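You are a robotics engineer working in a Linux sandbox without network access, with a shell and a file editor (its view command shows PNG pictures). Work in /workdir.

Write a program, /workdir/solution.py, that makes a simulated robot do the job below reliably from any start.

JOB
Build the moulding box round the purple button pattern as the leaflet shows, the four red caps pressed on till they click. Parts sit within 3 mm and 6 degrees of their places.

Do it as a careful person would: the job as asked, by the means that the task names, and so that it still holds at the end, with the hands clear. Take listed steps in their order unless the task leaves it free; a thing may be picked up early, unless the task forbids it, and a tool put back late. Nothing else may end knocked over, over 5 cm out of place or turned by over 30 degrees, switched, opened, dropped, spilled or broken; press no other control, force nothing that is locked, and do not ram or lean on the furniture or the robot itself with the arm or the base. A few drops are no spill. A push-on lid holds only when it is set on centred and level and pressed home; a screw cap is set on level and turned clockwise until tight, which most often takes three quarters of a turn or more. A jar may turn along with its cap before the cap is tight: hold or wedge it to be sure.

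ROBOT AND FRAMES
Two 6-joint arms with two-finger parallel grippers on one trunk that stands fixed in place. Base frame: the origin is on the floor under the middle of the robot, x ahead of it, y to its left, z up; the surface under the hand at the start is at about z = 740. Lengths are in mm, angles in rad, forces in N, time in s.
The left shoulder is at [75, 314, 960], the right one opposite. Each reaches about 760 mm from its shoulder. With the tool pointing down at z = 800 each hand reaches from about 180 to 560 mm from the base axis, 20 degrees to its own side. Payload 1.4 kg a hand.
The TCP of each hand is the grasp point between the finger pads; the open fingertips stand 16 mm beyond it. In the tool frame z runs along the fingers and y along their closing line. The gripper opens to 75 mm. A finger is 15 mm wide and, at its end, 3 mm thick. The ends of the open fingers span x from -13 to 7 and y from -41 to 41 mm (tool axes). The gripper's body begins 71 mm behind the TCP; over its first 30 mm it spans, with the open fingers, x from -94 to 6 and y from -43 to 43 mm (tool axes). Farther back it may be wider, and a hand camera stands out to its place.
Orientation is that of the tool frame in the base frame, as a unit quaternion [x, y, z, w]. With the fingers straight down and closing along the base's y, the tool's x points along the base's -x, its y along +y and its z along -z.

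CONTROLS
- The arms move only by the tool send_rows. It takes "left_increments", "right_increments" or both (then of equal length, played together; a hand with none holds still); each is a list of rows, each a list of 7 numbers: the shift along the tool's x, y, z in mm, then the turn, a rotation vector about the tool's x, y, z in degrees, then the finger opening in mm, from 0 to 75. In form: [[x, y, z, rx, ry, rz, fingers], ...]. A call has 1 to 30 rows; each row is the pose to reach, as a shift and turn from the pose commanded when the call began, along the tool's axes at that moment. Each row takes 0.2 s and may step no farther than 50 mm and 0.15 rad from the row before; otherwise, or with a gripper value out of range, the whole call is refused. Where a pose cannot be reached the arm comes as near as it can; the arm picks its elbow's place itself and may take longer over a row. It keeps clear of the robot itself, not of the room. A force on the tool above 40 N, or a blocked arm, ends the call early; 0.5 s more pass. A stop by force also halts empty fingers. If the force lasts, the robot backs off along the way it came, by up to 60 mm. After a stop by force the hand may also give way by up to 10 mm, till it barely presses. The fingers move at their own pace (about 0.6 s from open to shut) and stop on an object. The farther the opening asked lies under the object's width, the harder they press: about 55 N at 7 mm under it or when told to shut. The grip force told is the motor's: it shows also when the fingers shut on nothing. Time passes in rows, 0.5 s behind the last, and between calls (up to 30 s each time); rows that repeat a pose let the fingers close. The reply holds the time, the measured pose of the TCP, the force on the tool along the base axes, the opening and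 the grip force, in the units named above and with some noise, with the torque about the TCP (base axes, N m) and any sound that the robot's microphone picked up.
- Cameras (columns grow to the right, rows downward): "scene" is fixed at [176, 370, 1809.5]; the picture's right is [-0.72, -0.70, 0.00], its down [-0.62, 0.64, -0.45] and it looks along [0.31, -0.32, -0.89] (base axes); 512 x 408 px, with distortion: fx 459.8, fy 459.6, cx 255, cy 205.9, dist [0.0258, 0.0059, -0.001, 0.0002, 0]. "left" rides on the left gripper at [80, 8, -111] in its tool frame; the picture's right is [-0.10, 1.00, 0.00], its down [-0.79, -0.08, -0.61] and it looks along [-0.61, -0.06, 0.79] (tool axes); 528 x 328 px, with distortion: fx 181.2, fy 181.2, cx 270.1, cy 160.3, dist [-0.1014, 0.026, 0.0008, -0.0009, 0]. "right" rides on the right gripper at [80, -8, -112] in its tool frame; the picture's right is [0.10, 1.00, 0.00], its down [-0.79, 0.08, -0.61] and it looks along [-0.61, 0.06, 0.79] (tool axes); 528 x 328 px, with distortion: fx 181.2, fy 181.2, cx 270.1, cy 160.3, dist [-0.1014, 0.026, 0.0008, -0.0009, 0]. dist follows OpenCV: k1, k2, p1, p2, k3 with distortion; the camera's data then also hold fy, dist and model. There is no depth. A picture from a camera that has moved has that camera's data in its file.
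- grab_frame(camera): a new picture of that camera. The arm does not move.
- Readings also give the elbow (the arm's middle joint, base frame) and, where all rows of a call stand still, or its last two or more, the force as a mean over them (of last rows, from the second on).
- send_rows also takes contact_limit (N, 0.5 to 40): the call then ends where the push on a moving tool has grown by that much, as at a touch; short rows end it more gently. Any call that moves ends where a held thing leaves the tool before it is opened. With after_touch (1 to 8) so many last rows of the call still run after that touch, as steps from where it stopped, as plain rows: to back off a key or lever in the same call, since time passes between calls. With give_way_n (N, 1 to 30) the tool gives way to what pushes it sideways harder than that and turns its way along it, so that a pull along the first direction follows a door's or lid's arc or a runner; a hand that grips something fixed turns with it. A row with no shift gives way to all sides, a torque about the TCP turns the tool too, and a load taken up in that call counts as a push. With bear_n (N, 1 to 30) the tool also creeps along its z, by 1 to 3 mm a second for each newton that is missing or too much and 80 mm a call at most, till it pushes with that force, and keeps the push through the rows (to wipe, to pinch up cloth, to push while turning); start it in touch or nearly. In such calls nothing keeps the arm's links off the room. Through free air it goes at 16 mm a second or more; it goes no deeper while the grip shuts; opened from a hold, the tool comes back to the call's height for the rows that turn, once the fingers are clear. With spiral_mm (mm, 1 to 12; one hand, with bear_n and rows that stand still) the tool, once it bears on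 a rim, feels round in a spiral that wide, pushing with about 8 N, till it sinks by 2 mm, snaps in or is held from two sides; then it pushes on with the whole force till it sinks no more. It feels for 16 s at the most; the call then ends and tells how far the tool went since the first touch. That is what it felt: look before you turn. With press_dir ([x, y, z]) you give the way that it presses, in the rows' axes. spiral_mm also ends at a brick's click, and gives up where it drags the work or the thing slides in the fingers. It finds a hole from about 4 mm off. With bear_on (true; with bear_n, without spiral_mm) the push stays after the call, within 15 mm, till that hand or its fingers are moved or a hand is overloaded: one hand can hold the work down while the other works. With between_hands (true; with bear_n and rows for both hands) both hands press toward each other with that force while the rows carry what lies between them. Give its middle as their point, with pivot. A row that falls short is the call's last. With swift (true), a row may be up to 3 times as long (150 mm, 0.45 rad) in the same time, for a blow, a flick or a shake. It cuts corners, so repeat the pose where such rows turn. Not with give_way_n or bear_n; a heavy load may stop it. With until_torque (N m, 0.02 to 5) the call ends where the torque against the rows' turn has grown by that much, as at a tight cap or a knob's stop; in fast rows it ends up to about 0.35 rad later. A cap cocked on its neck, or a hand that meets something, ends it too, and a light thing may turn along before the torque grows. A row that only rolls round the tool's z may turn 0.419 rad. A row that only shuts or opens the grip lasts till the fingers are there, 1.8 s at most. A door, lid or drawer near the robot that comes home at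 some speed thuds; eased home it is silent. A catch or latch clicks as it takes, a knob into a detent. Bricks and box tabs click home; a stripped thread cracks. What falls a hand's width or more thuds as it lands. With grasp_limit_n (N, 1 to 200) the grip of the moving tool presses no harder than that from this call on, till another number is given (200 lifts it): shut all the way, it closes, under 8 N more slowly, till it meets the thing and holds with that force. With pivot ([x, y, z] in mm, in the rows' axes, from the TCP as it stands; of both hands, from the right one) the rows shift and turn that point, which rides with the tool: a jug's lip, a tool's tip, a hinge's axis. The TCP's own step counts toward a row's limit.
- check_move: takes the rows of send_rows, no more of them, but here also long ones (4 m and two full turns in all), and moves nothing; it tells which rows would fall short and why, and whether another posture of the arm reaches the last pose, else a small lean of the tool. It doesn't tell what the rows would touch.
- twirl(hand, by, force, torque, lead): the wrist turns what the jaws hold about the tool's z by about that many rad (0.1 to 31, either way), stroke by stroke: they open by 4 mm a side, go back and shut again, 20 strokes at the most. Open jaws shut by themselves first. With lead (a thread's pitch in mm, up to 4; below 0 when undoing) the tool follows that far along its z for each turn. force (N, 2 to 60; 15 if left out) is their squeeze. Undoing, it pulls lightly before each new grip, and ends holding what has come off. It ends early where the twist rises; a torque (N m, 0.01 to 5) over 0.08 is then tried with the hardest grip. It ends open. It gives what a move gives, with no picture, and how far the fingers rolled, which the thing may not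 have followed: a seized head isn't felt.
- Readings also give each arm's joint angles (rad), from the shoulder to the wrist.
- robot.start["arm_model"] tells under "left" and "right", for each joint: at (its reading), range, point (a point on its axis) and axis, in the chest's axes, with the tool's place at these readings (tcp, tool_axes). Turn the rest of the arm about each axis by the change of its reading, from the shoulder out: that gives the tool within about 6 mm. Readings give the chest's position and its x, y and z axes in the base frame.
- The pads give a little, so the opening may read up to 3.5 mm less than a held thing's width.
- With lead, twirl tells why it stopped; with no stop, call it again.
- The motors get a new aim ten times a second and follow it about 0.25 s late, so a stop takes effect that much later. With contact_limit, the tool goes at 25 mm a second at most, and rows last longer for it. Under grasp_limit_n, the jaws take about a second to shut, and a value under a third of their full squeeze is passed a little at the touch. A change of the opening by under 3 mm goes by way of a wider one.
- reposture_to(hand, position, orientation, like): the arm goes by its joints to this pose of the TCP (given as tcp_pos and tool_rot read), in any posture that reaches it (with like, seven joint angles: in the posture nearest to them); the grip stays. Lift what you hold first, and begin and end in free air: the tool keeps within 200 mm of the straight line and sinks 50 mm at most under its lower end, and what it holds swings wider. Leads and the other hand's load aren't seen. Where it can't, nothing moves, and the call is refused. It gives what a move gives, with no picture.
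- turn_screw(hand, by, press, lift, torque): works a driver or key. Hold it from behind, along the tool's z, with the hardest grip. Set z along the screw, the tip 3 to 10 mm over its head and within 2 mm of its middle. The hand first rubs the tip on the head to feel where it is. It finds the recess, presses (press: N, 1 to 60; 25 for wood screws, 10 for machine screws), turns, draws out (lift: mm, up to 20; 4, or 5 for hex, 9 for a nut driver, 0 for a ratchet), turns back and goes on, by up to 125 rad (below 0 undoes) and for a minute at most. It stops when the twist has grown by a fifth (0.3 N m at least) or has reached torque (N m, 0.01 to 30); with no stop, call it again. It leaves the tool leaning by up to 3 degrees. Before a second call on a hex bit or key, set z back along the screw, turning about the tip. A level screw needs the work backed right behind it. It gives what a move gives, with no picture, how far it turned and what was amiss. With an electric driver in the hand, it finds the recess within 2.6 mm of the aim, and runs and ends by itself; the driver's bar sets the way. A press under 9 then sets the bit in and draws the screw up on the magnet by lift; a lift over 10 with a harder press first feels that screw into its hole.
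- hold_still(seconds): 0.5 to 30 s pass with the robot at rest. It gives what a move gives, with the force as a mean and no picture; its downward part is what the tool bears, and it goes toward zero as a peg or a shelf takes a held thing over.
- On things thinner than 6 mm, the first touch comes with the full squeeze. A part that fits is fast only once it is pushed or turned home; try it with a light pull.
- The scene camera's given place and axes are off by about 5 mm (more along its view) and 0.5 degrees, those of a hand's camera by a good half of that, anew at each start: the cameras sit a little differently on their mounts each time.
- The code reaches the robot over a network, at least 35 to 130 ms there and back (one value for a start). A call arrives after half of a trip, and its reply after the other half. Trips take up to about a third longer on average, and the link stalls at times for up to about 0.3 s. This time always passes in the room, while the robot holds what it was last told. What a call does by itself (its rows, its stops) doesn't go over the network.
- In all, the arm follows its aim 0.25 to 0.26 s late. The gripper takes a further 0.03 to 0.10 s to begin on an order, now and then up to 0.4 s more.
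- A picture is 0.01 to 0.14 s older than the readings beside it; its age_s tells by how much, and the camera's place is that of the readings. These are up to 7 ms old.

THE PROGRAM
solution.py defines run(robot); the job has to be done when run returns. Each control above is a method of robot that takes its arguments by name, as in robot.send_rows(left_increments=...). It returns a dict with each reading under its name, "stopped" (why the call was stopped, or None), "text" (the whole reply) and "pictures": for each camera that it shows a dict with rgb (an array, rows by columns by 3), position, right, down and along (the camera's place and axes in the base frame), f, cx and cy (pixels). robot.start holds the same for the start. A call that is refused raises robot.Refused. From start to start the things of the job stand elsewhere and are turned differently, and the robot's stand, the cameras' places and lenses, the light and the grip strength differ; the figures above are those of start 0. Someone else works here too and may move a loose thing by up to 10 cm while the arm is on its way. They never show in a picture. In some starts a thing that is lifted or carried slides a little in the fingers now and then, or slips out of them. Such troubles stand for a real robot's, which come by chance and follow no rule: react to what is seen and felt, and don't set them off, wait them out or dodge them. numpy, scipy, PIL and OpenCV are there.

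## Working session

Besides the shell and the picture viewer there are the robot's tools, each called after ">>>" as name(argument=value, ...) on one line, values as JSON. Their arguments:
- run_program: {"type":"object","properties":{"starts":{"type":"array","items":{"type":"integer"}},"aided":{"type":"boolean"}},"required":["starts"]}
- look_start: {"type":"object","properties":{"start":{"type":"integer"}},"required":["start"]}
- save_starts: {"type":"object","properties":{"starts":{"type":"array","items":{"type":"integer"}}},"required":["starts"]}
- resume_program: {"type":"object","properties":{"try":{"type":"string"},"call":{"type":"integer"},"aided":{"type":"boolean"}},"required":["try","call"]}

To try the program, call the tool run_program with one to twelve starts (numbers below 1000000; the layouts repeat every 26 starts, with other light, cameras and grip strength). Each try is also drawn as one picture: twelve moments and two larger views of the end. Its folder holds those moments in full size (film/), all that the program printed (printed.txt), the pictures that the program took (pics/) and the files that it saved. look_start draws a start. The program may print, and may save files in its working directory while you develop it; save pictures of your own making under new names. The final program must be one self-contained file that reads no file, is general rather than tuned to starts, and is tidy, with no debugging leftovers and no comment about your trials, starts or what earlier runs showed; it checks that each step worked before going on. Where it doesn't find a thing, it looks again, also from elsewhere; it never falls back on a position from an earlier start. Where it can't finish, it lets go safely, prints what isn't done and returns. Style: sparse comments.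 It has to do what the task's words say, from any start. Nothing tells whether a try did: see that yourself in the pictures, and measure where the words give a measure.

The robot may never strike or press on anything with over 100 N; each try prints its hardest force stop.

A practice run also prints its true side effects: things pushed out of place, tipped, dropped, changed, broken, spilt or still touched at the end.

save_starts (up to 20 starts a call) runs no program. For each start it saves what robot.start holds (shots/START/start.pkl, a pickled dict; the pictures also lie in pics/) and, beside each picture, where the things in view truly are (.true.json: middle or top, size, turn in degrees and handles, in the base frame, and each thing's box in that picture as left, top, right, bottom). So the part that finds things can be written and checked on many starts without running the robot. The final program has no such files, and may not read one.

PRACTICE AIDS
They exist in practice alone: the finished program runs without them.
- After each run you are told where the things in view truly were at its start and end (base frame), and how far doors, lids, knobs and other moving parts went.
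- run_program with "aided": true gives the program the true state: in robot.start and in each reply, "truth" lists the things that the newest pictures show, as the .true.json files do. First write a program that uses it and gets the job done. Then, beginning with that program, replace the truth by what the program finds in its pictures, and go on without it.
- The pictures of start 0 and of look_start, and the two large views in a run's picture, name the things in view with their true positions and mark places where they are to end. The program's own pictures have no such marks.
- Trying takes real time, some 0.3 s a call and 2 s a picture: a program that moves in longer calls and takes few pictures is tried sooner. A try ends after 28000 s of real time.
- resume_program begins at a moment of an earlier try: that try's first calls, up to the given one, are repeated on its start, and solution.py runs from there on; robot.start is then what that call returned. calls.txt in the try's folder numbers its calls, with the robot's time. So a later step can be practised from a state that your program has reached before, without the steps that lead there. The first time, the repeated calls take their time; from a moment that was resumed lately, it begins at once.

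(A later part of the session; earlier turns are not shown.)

View /workdir/w/b.png

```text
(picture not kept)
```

```bash
cd /workdir && wc w/src_048/* && sed -n 1,420p w/src_048/9_job.py
```

```text
   199    997   7871 w/src_048/1_geom.py
   173   1002   8401 w/src_048/2_shapes.py
   186   1669  11065 w/src_048/3_kit.py
   376   2464  20535 w/src_048/4_vision.py
   332   2150  18281 w/src_048/5_bench.py
   337   2201  18138 w/src_048/6_arm.py
   172    911   8751 w/src_048/7_cell.py
   344   2658  21213 w/src_048/8_plan.py
   440   2552  22984 w/src_048/9_job.py
    54    405   3629 w/src_048/x_log.py
  2613  17009 140868 total


# ---------------------------------------------------------------- the job

STEPS = ([("pattern", frame((0, 0, POCKET), turn(Z, -90)))]
         + [("cone", frame((x, y, PLATE))) for x, y in PEGS]
         + [("notched wall", frame((x, 0, PLATE), turn(Z, 90))) for x in (52, -52)]
         + [("short wall", frame((0, y, PLATE))) for y in (-68, 68)]
         + [("cap", frame((x, y, POST))) for x, y in POSTS]
         + [("bridge", frame((0, 0, PLATE + NOTCH - 4.6))), ("pin", frame((0, 0, POCKET + 16)))])
# Where to feel for a seat: mm along and across the camera's line of sight, and degrees about the vertical.
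PECKS = {True: [(0, 0, 0), (0, 0, 0), (1.5, 0, 0), (-1.5, 0, 0), (0, 1.2, 0), (0, -1.2, 0)],
         False: [(0, 0, 0), (0, 0.8, 0), (0, -0.8, 0), (0, 0, 0.9), (0, 0, -0.9), (1.7, 0, 0), (-1.7, 0, 0)]}


def tolerances(shift, degrees):
    return np.r_[np.ones(3) * shift, np.ones(3) * np.radians(degrees)]


def squeezed(kind, in_hand, grasp):
    """The part's pose in the tool's frame once the jaws have centred and aligned it."""
    axis = unit(in_hand[1, :3] * [1, 1, 0]) if kind.round else grasp[:3, 1]
    centre = apply(in_hand @ grasp, PINCH)
    return pivoted(centre, np.r_[0, -centre[1], 0, rotvec(swing(in_hand[:3, :3] @ axis, Y))]) @ in_hand


def gripped(kind, in_hand, width):
    """Whether jaws so wide can hold the part in this pose: they reach it, and the hand isn't in it."""
    hand = apply(inverse(in_hand), hand_points(round(width + 6))[0])
    return kind.padded(inverse(in_hand), width, 1) > 0 and kind.shape.clearance(hand, 9).min() > -1


def misfit(kind, pose, seat):
    """How far a part is from its seat: sideways and upward in mm, and in degrees."""
    offset = apply(pose, kind.middle) - apply(seat, kind.middle)
    turned = min(norm(gap(pose, seat @ spin)[3:]) for spin in kind.spins)
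    return np.array([norm(offset[:2]), offset[2], angle(pose[:3, 2], Z) if kind.round else math.degrees(turned)])


def apart(a, b, points):
    """How far the points lie from each other at most under two poses."""
    return np.linalg.norm(apply(a, points) - apply(b, points), axis=1).max()


class Job(Cell):
    def roomy(self, arm, tool, width, ground, extras):
        """The widest of these openings at which the fingers have room."""
        openings = [min(width + extra, 75) for extra in extras]
        return next((w for w in openings if room_cost(arm, tool[None], w, ground)[0] < 1), openings[-1])

    def gauge(self, arm, picture):
        """Measure how the held part sits between the jaws, and whether it has slid in them."""
        kind, tool, R = arm.held.kind, picture.tool, twice(picture.tool[:3, :3])
        body, firm = Body(kind.shape, tool @ arm.anchor, True), 0.4 if kind.round else 0.8
        view = (picture, [body], self.bench.bodies() + picture.robot[:1])

        def fit(shift, degrees, slide=0 * Z, *searches):
            slide = np.r_[slide @ tool[:3, :3] * [1, 0, 1], 0, 0, 0]
            spread = spread_of((shift, 0.25, shift), (firm, degrees, firm)) + np.outer(slide, slide)
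            return Fit([view], apply(tool, PINCH), R @ spread @ R.T, (3, 2, 2), searches)

        best = fit(0.7, 0.6)
        note('gauge', best.quality, best.support, best.count, deg(best.nudge))  #dbg
        if best.support < 0.85:
            options = [fit(1.5, 5, 4 * Z, NARROW), fit(5, 14, 8 * Z, WIDE, NARROW)]
            if best.support < 0.6 and not kind.round:
                options.append(fit(1.5, 3, 12 * body.pose[:3, 0], WIDE, NARROW))
            slid = max(options, key=lambda option: option.support)
            note('  wide', slid.quality, slid.support, slid.count, deg(slid.nudge))  #dbg
            in_hand = inverse(tool) @ slid.motion @ body.pose
            clear = slid.support > max(best.support + 0.1, 0.65) and slid.quality > 0.55
            if clear and gripped(kind, in_hand, arm.held_width) and slid.refutes(best):
                note('SLID', deg(slid.nudge))  #dbg
                best, arm.anchor = slid, in_hand
        if best.quality > 0.55:
            arm.in_hand = inverse(tool) @ best.motion @ body.pose
        keep(picture, arm, self.bench)  #dbg

    def cross_check(self, arm):
        """Let the other hand's camera tell how far a wall has slid that its own hand's camera sees only edge-on."""
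        other, wall = self.other(arm), Part(arm.held.kind, arm.anchor)
        if wall.edge_on(arm.mount[:3, 3]) < 0.5 or not self.move(arm, arm.tool(arm.posture((400, 110, 920), -25, 25))):
            return
        other.travel(other.tool(other.posture((360, 100, 970), -20, 15)), self.bench.ground(), 10)
        own, side = self.look(arm), self.look(other)
        wall.pose, R = own.tool @ arm.anchor, twice(own.tool[:3, :3])
        others = self.bench.bodies() + own.robot[:1] + side.robot
        fit = self.bench.measure(wall, [(side, others)], R @ spread_of((7, 0.02, 7), (0.02, 8, 0.02)) @ R.T, (WIDE, NARROW))
        in_hand = inverse(own.tool) @ wall.pose
        note('CROSS', side.fitted, fit.quality, fit.count, deg(gap(in_hand, arm.anchor)))  #dbg
        if own.fitted and side.fitted and fit.quality > 0.7 and gripped(wall.kind, in_hand, arm.held_width):
            arm.in_hand = arm.anchor = in_hand

    def fetch(self, route):
        """Take the route's part. The arm that holds it, or None if things have turned out to lie otherwise."""
        part, kind, bench = route.part, route.kind, self.bench
        _, arm, planned, index = route.first_grasp()
        (grasp, width, _, slant), expected = (column[index] for column in route.grasps), part.pose
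        twisted = not kind.round and abs(planned[:3, 1] @ np.cross((expected @ grasp)[:3, 1], Z)) > 0.25
        opening = 75 if twisted else self.roomy(arm, planned, width, route.ground, (18, 14, 10, 7))
        tips = apply(planned, hand_points(round(opening))[0])[:, 2].min()
        rise = max(apply(expected, kind.points)[:, 2].max() - tips + 14, 20)
        note('FETCH', kind.name, arm.side, _, part.middle, 'lean', angle(planned[:3, 2], -Z), 'opening', opening, 'rise', rise)  #dbg
        if not self.move(arm, shifted(planned, rise * Z), opening):
            arm.barred.append((planned, 30))
            return None
        picture = self.look(arm)
        if picture.fitted:
            bench.review(picture)
        if not part.sure or not bench.locate(part, picture):
            arm.barred.append((planned, 2))
            part.sure = False
            return None

        def aim():
            return part.pose @ inverse(expected) @ planned if apart(part.pose, expected, kind.points) < 6 else None

        tool, tolerance, off = aim(), tolerances(1.5, 2.5) if slant > 5 else tolerances(1.1, 1.5), np.inf
        if tool is None:
            return None
        arm.settle(shifted(tool, rise * Z), PINCH, tolerances((2.5, 2.5, 6), 4), tries=2)
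        for _ in range(3 * arm.lower(tool, -2.5, pace=6)):
            arm.settle(tool, PINCH, tolerance, tries=6)
            tool = aim() if bench.locate(part, self.look(arm), 1.5) else None
            off = np.inf if tool is None else np.abs(arm.errors(tool, PINCH, tolerance)[0]).max()
            if off < 1.3 or tool is None:
                break
        if off < 2.5:
            arm.rest(0)
            arm.send([arm.command])
        note('shut', off, arm.opening, width)  #dbg
        if not arm.grips(width):
            arm.barred.append((planned, 4))
            part.put(part.pose)
            arm.rest(opening)
            arm.follow(arm.column(arm.tool(), rise))
            return None
        arm.held, arm.held_width, part.relief = part, width, part.relief if part.upright else ()
        arm.in_hand = squeezed(kind, inverse(arm.tool()) @ part.pose, grasp)
        bench.parts.remove(part)
        picture = self.look(arm, touching=True)
        arm.in_hand = arm.anchor = squeezed(kind, inverse(picture.tool) @ part.pose, grasp)
        self.gauge(arm, picture)
        arm.follow(arm.column(arm.tool(), 30))
        self.gauge(arm, self.look(arm))
        return arm

    def hand_over(self, giver, tool, grasp, width):
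        """Hold the part out for the other arm to take with this grasp. The arm that then holds it."""
        taker, part, kind = self.other(giver), giver.held, giver.held.kind
        note('HANDOVER', giver.side, width)  #dbg
        self.move(giver, tool)
        giver.rest()
        picture = self.look(giver)
        self.gauge(giver, picture)
        offered, off = Part(kind, picture.tool @ giver.in_hand), np.inf
        if taker.travel(offered.pose @ grasp @ frame(-60 * Z), self.bench.ground(), width + 20):
            for back, searches in ((25, (NARROW,)), (0, ()), (0, ())):
                picture = self.look(taker)
                others = self.bench.bodies() + picture.robot + giver.bodies()[:1]
                self.bench.measure(offered, [(picture, others)], spread_of(2, 1), searches)
                goal = offered.pose @ grasp @ frame(-back * Z)
                if norm(gap(goal, taker.tool())[:3]) > 8 and not taker.slide(goal):
                    break
                off = taker.settle(goal, PINCH, tolerances(1.2, 2), tries=5) + back
        if off < 3:
            taker.rest(0)
            taker.send([taker.command])
        note('shut', off, taker.opening, width)  #dbg
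        holder, other = (taker, giver) if taker.grips(width) else (giver, taker)
        if holder is taker:
            taker.in_hand = taker.anchor = squeezed(kind, inverse(taker.tool()) @ offered.pose, grasp)
            taker.held, taker.held_width, giver.held = part, width, None
        else:
            giver.barred.append((tool, 6))
        other.rest(other.opening + 12 if holder is taker else width + 20)
        other.slide(other.tool() @ frame(-50 * Z))
        self.park(other)
        holder.synced = False
        self.gauge(holder, self.look(holder))
        return holder

    def align(self, arm, goal, above, tolerance):
        """Hover with the held part where the shoulder will bring it to a pose. False if it can't get near."""
        for _ in range(4):
            self.gauge(arm, self.look(arm))
            tool, foot = goal @ inverse(arm.in_hand), arm.in_hand[:3, 3]
            error = arm.errors(tool, foot, tolerance, above)[0]
            note('ALIGN', deg(error * tolerance))  #dbg
            if np.abs(error).max() < 1.3:
                break
            if arm.settle(tool, foot, tolerance, above) > 8:
                return False
        return True

    def feel(self, arm, mouth):
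        """How far the held part is off a pose, sideways and below it, while it may be touching."""
        arm.rest()
        picture = self.look(arm, touching=True)
        self.gauge(arm, picture)
        off = gap(picture.tool @ arm.in_hand, mouth)
        note('FEEL', deg(off), 'read', gap(arm.tool() @ arm.in_hand, mouth)[:3])  #dbg
        return norm(off[:2]), -off[2]

    def press_on(self, arm, mouth):
        """Press a cap till it clicks. Without a click, a light pull tells whether it is fast."""
        for force in range(8, 25, 4):
            if not arm.snapped:
                arm.press(arm.in_hand[:3, 3], [force - 3, force])
        arm.rest()
        if not arm.snapped:
            arm.follow(arm.column(arm.tool(), 9), gently=True)
        return arm.snapped or self.feel(arm, mouth)[1] > 4

    def sink(self, arm, goal):
        """Let a part that has entered its seat down as far as the goal."""
        arm.lower(goal @ inverse(arm.in_hand), 3)
        for _ in range(3):
            if self.feel(arm, goal)[1] > -2:
                break
            arm.wiggle(arm.in_hand[:3, 3], 8)
        if arm.held.kind.name == "pin":  # the bridge has play and goes along with it
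            self.align(arm, shifted(goal, 2 * Z), None, tolerances((0.6, 0.6, 2.5), (2, 2, 20)))

    def insert(self, arm, goal, depth):
        """Let the held part into an opening that begins so far above the goal. False if it didn't go in."""
        kind, mouth, planned = arm.held.kind, shifted(goal, depth * Z), arm.in_hand
        tolerance = tolerances((0.35, 0.35, 4.5), (2.5, 2.5, 20) if kind.round else (1.5, 1.5, 0.3))
        along = unit((goal @ inverse(planned) @ arm.mount - goal)[:3, 3] * [1, 1, 0])
        arm.snapped, play = False, 3.5 if racked(kind, goal) is None else 12
        arc = arm.slopes(planned[:3, 3])[:, 1]
        lead = -3 * arc[0] / arc[2] * X * (kind.name == "bridge")  # its feet pass the walls before it enters the notches
        for a, b, twist in PECKS[kind.round]:
            if apart(inverse(arm.in_hand), inverse(planned), BULK) > 14:
                return False
            aim = nudged(mouth, np.r_[lead + a * along + b * np.cross(Z, along), math.radians(twist) * Z])
            arm.lower(shifted(aim, 7 * Z) @ inverse(arm.in_hand))
            if not self.align(arm, aim, 7, tolerance):
                break
            foot = arm.in_hand[:3, 3]
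            arm.plunge(foot, apply(arm.tool(), foot)[2] - mouth[2, 3] + min(depth, 7) + 1)
            note('PECK', a, b, twist, 'read', gap(arm.tool() @ arm.in_hand, mouth)[:3])  #dbg
            if mouth[2, 3] - apply(arm.tool(), foot)[2] < min(depth - 0.5, 5.5):
                arm.wiggle(foot, 6)
            aside, sunk = self.feel(arm, mouth)
            if arm.snapped or aside < play and sunk > min(depth - 1.8, 3.8):
                if depth > 8:
                    self.sink(arm, goal)
                if kind.name != "cap" or self.press_on(arm, mouth):
                    return True
            arm.follow(arm.column(arm.tool(), 15 + max(sunk, 0)), gently=True)
        arm.barred.append((goal @ inverse(planned), 5))
        return False

    def set_down(self, arm, goal):
        self.align(arm, shifted(goal, 10 * Z), 4, tolerances((1, 1, 4), (1.5, 1.5, 5)))
        arm.lower(goal @ inverse(arm.in_hand), 2)

    def let_go(self, arm):
        part, tool = arm.held, arm.tool()
        opening = self.roomy(arm, tool, arm.held_width, self.bench.ground(), (14, 10, 7, 5))
        part.put(tool @ arm.in_hand)
        arm.held = None
        self.bench.parts.append(part)
        arm.rest(opening)
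        arm.follow(arm.column(arm.tool(), 40), gently=True)

    def deliver(self, arm, route):
        """Bring the held part to its seat, or to where it is to wait."""
        part, kind = route.part, route.kind
        for attempt in itertools.count():
            if attempt:
                self.cross_check(arm)
            cost, tool, final = route.release(arm, inverse(arm.in_hand), arm.held_width)
            if cost > Route.DEAR and not kind.round and attempt < 4:
                passed, *meeting = route.handover(arm, inverse(arm.in_hand), arm.held_width)
                if passed < cost:
                    arm = self.hand_over(arm, *meeting)
                    continue
            goal = tool @ arm.in_hand
            rim = route.seat[2, 3] + kind.entry if final else -np.inf if racked(kind, goal) is None else RAIL
            depth = max(rim - apply(goal, kind.points)[:, 2].min(), 0)
            note('DELIVER', final, goal[:3, 3], 'tilt', angle(goal[:3, 2], Z), 'lean', angle(tool[:3, 2], -Z), 'depth', depth)  #dbg
            planned = arm.in_hand
            arrived = self.move(arm, shifted(tool, (depth + 18) * Z))
            self.gauge(arm, self.look(arm))
            if not arrived:
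                arm.barred.append((tool, 30))
            if attempt < 6 and (not arrived or apart(inverse(arm.in_hand), inverse(planned), BULK) > 14):
                continue
            if depth == 0 or attempt > 6:
                self.set_down(arm, goal)
                break
            if self.insert(arm, goal, depth):
                break
            if final and apart(inverse(arm.in_hand), inverse(planned), BULK) < 14:
                route = Route(self.arms, part, route.ground, route.seat, regrasp=True)
        self.let_go(arm)
        if final:
            self.check(arm, part, route.seat)
        else:
            part.pose = settled(kind, part.pose, self.bench.ground(part))
            part.sure = self.bench.locate(part, self.look(arm))

    def check(self, arm, part, seat):
        """Count the part as seated if the hand's camera shows it so."""
        kind, bench, released = part.kind, self.bench, part.pose
        nominal = min((seat @ spin for spin in kind.spins), key=lambda T: norm(gap(T, released)[3:]))
        pictures = [self.look(arm)]
        for second in (False, True):
            sightings, options = [bench.sighting(part, picture) for picture in pictures], []
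            for start, searches in ((nominal, ()), (nominal, (NARROW,)), (released, (NARROW,))):
                part.pose = start
                fit = bench.measure(part, sightings, spread_of((1, 1, 3), 3), searches)
                options.append((fit.quality + fit.support + 0.12 * (not searches), len(options), part.pose, fit))
            part.pose, fit = max(options)[2:]
            bench.read_relief(part, pictures[-1])
            off = misfit(kind, part.pose, seat)
            note('CHECK', kind.name, fit.quality, fit.support, fit.count, off, deg(fit.nudge), np.array([o[0] for o in options]))  #dbg
            good = off[1] > -3 and (off < (2.3, 2.0, 5 if kind.round else 4)).all()
            shown = fit.quality > 0.55 and fit.support > 0.5 and (second or part.edge_on(pictures[0].pose[:3, 3]) < 0.5)
            if good and shown or arm.snapped and kind.name == "cap":
                part.seat, part.pose = seat, part.pose if good else nominal
                return
            if not second:
                pictures += filter(None, [self.view(arm, apply(seat, kind.middle), 200, part, unlike=pictures)])
        note('UNSEATED')  #dbg
        part.fell = True
        if fit.quality > 0.6:
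            part.sightings, part.sure = sightings, True

    def loose(self, name):
        """The loose parts of a kind, looked for afresh if none is known or a fallen one is missing."""
        parts = [part for part in self.bench.parts if part.kind.name == name and part.seat is None]
        missing = [part for part in parts if part.pose is None]
        if missing == parts or any(part.fell for part in missing):
            self.search(missing[0])
        elif any(part.pose is None for part in self.bench.parts):
            self.bench.discover([self.overview()])
        if all(part.pose is None for part in parts):
            raise Trouble(f"no loose {name} was found")
        return [part for part in parts if part.pose is not None]

    def recover(self):
        """Find the part that has slipped out of the fingers."""
        for arm in self.arms:
            if arm.held:
                part, place, arm.held = Part(arm.held.kind, fell=True), apply(arm.tool(), PINCH), None
                note('DROPPED', part.kind.name, place)  #dbg
                self.bench.parts.append(part)
                arm.follow(arm.column(arm.tool(), 40))
                self.search(part, place)

    def dislodge(self, part):
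        """Look anew at a part that no grasp gets at; if that hasn't helped, push it with the shut fingers first."""
        shove = best_shove(self.arms, part, self.bench.ground(part)) if part.sure and part.leniency else None
        part.leniency = 1.5 if shove else min(part.leniency + 1.5 * part.sure, 4)
        if shove:
            arm, tools, pose = shove
            note('SHOVE', arm.side, part.middle, '->', apply(pose, part.kind.middle), tools[0][:3, 3], tools[-1][:3, 3], 'lean', angle(tools[0][:3, 2], -Z))  #dbg
            if self.move(arm, shifted(tools[0], 25 * Z), 0):
                self.look(arm)
                arm.settle(shifted(tools[0], 25 * Z), PINCH, tolerances((2, 2, 6), 4), tries=3)
                arm.lower(tools[0])
                self.look(arm, touching=True)
                arm.settle(tools[0], PINCH, tolerances((2.5, 2.5, 1), 4), tries=4)
                arm.slide(tools[-1])
                arm.slide(shifted(tools[-2], 8 * Z))
                arm.follow(arm.column(arm.tool(), 30))
                part.put(None)
                return self.search(part, apply(pose, part.kind.middle))
        self.study(part)

    def filled(self, seat):
        return any(part.seat is seat for part in self.bench.parts)

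    def fill(self, name, seat):
        for arm in self.arms:
            arm.barred.clear()
        for attempt in range(24):
            parts = self.loose(name)
            parts = [part for part in parts if part.fell and over_base(part.middle, 50)] or parts
            route = next_route(self.arms, self.bench, parts, seat)
            try:
                if route is None:
                    note('NO ROUTE', parts[0].middle)  #dbg
                    self.dislodge(parts[attempt % len(parts)])
                elif not route.part.sure:
                    self.study(route.part)
                elif arm := self.fetch(route):
                    self.deliver(arm, route)
            except Dropped:
                self.recover()
            if self.filled(seat):
                return
        raise Trouble(f"the {name} would not go into its place")

    def inspect(self):
        """Look at the finished box from both sides; what shows out of its place no longer counts as seated."""
        pictures = list(filter(None, [self.view(arm, (0, 0, 45), 230, width=75) for arm in self.arms]))
        for part in self.bench.standing() if pictures else ():
            fit = self.bench.measure(part, [self.bench.sighting(part, p) for p in pictures], spread_of((1, 1, 1.5), 2))
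            off = misfit(part.kind, part.pose, part.seat)
            pro, con = sum(self.bench.shows(picture, part) for picture in pictures)
            note('INSPECT', part.kind.name, fit.quality, fit.count, off, pro, con)  #dbg
            shifted_since = fit.quality > 0.6 and fit.count > 30 and (off > (4.5, 3.5, 12)).any()
            if shifted_since or con > 0.6 and con > 3 * pro:
                part.seat = None

    def build(self):
        self.orient()
        self.survey()
        for name, seat in STEPS:
            note('=====', name); checkpoint(self)  #dbg
            self.fill(name, seat)
        self.inspect()

    def leave(self):
        """Put down what is still held, and take both hands out of the way."""
        for arm in self.arms:
```

```bash
cd /workdir && python3 - <<'E'
import cv2,numpy as np
d='runs/048_start534/pics/'
N=['223_left','228_left','231_left','239_right','242_right','256_left']
ims=[]
for n in N:
    im=cv2.imread(d+n+'.png')[:220,130:410][::-1,::-1]
    im=cv2.resize(im,None,fx=2,fy=2,interpolation=cv2.INTER_CUBIC); cv2.putText(im,n,(4,20),0,0.7,(0,255,255),2); ims.append(im)
cv2.imwrite('w/a.png',np.vstack([np.hstack(ims[:3]),np.hstack(ims[3:])]))
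E
sed -n 176,240p runs/048_start534/calls.txt | tr '\n' ';'; cat w/src_048/x_log.py; cat w/build.sh w/final.sh w/r.sh w/x.sh w/s.sh
```

```text
176 266.7 s reposture_to;177 266.8 s grab_frame;178 268.0 s send_rows;179 268.1 s grab_frame;180 269.1 s send_rows;181 270.1 s send_rows;182 271.0 s send_rows;183 272.0 s send_rows;184 272.0 s grab_frame;185 273.1 s send_rows;186 273.1 s grab_frame;187 274.8 s send_rows;188 277.1 s send_rows;189 277.9 s send_rows;190 278.0 s grab_frame;191 280.5 s send_rows;192 281.3 s send_rows;193 281.3 s grab_frame;194 282.4 s send_rows;195 283.4 s send_rows;196 285.1 s send_rows;197 285.2 s grab_frame;198 291.8 s send_rows;199 292.6 s reposture_to;200 292.7 s grab_frame;201 309.9 s send_rows;202 310.7 s send_rows;203 311.4 s reposture_to;204 312.2 s reposture_to;205 318.4 s send_rows;206 319.2 s reposture_to;207 319.2 s grab_frame;208 322.6 s send_rows;209 323.4 s reposture_to;210 323.5 s grab_frame;211 333.8 s send_rows;212 334.6 s reposture_to;213 335.4 s reposture_to;214 342.0 s send_rows;215 344.1 s send_rows;216 344.9 s reposture_to;217 344.9 s grab_frame;218 346.9 s send_rows;219 349.1 s send_rows;220 350.9 s send_rows;221 351.9 s send_rows;222 351.9 s grab_frame;223 353.0 s send_rows;224 354.1 s send_rows;225 354.9 s send_rows;226 355.6 s send_rows;227 356.8 s send_rows;228 358.8 s send_rows;229 368.2 s send_rows;230 370.2 s send_rows;231 370.9 s reposture_to;232 371.8 s reposture_to;233 377.9 s send_rows;234 378.7 s reposture_to;235 378.7 s grab_frame;236 382.0 s send_rows;237 382.7 s reposture_to;238 382.8 s grab_frame;239 393.1 s send_rows;240 393.9 s reposture_to;

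import pickle, time, traceback
np.set_printoptions(precision=2, suppress=True, linewidth=220)
class Tap:
    """Development only: records every call."""
    def __init__(self, robot):
        self.inner, self.start, self.Refused, self.log, self.calls = robot, robot.start, robot.Refused, [('start', {}, robot.start)], 0
        self.file = open('trace.txt', 'w'); self.t = 0; self.truth = robot.start.get('truth'); self.kept = {}
    def __getattr__(self, name):
        if name.startswith('__'): raise AttributeError(name)
        def call(**kw):
            if self.calls > BUDGET: raise KeyboardInterrupt('budget')
            r = getattr(self.inner, name)(**kw); self.log.append((name, kw, r)); self.calls += 1
            self.t = r.get('time_s', self.t)
            if name == 'grab_frame': self.truth = r.get('truth')
            extra = [l for l in r['text'].split('\n') if not l.startswith(('left_', 'right_', 'left joints', 'right joints', 'time_s', 'chest', 'truth', 'stops so far')) and name != 'grab_frame']
            if extra: note('TEXT', ' | '.join(extra)[:400])
            return r
        return call
    def __reduce__(self): return (str, ('tap',))
TAP = None; BUDGET = 1300
def note(*a):
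    if TAP: print(f'[{TAP.calls} {TAP.t:.0f}s]', *[f'{x:.2f}' if isinstance(x, float) else x for x in a], file=TAP.file, flush=True)
def keep(picture, arm, bench):
    if TAP: TAP.kept[TAP.calls] = dict(pose=picture.pose, side=arm and arm.side, tool=arm and picture.pose @ inverse(arm.mount), opening=arm and arm.opening, q=arm and arm.q, balance=arm and arm.balance,
        held=arm and arm.held and (arm.held.kind.name, arm.in_hand), parts=[(p.kind.name, p.pose, p.seat is not None) for p in bench.parts])
def logged(f):
    def run(robot):
        global TAP
        TAP = Tap(robot)
        try: f(TAP)
        except BaseException:
            note(traceback.format_exc()); print(traceback.format_exc()[-600:])
        finally:
            pickle.dump((TAP.log, TAP.kept), open('log.pkl', 'wb')); print('cpu', round(time.process_time()), 'calls', TAP.calls)
    return run
def deg(v): return np.asarray(v) * [1, 1, 1, 57.3, 57.3, 57.3]
def _picture(data, balance, state):
    p = Picture.__new__(Picture); p.raw = np.float32(data); p.rebalance(balance); vars(p).update(state); return p
Picture.__reduce__ = lambda p: (_picture, (np.uint8(p.raw), p.rgb.sum((0, 1)) / p.raw.sum((0, 1)), {k: v for k, v in vars(p).items() if k not in ('raw', 'rgb', 'features', 'warm', 'tint')}))
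def _kind(name): return KINDS[name]
class _P(pickle.Pickler):
    def persistent_id(self, o): return 'robot' if isinstance(o, Tap) else ('kind', o.name) if isinstance(o, Kind) else ('cls', o.__name__) if (isinstance(o, type) or o is _picture) and globals().get(o.__name__) is o else ('cls', 'BOARD') if o is BOARD else ('cls', 'BASE') if o is BASE else ('shape', [k.name for k in KINDS.values() if k.shape is o][0]) if isinstance(o, Shape) and any(k.shape is o for k in KINDS.values()) else None
class _U(pickle.Unpickler):
    def persistent_load(self, i): return TAP if i == 'robot' else KINDS[i[1]] if i[0] == 'kind' else KINDS[i[1]].shape if i[0] == 'shape' else globals()[i[1]]
def checkpoint(job):
    fixture, job.bench.fixture = job.bench.fixture, None; k = sum(p.seat is not None for p in job.bench.parts)
    with open(f'state_{k}_{TAP.calls}.pkl', 'wb') as f: _P(f).dump(job)
    job.bench.fixture = fixture
def restore(path):
    job = _U(open(path, 'rb')).load(); job.bench.fixture = Ground([Body(BOARD), Body(BASE)])
    if TAP: TAP.calls = int(path.split('_')[-1][:-4]); open(f'first_{TAP.calls}', 'w')
    return job
cat src/[1-8]_*.py src/x_log.py src/9_job.py $1 > solution.py; python3 -m py_compile solution.py && wc -l solution.py
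cat src/[1-9]_*.py | grep -v '#dbg$' > solution.py; python3 -m py_compile solution.py && wc -l solution.py
awk -F'[][ ]' -v a=${2:-0} -v b=${3:-99999} '$2>=a && $2<=b' runs/$1/trace.txt | grep -vE "${4:-xxxx}" | cut -c1-${5:-130}
for f in runs/$1_start*; do echo "== $f"; grep -E "=====|TOSS|CROSS|FETCH|DELIVER|PECK|SLID|CHECK|UNSEATED|DROPPED|NO ROUTE|HANDOVER|SHOVE|STUDY|TEXT|unfitted" $f/trace.txt | grep -v -E "===== (cap|bridge|pin|cone|pattern)|FETCH notched" | awk '{ if ($3=="PECK") {n++; z=$NF; if (z=="]") z=$(NF-1); zs=zs" "z; next} if (n) {print "    pecks", n, zs; n=0; zs=""} print }' | cut -c1-150 | head -${2:-60}; done
awk -F'[][ ]' -v a=${2:-0} -v b=${3:-99999} '$2>=a && $2<=b' runs/$1/trace.txt | grep -E "=====|FETCH|DELIVER|PECK|FEEL|CHECK|TEXT|DROPPED|gone|found|shut|Error|Trouble|SLID|unfitted|UNSEATED|NO ROUTE|INSPECT|STUDY|HANDOVER|offered|TOSS" | cut -c1-170
```

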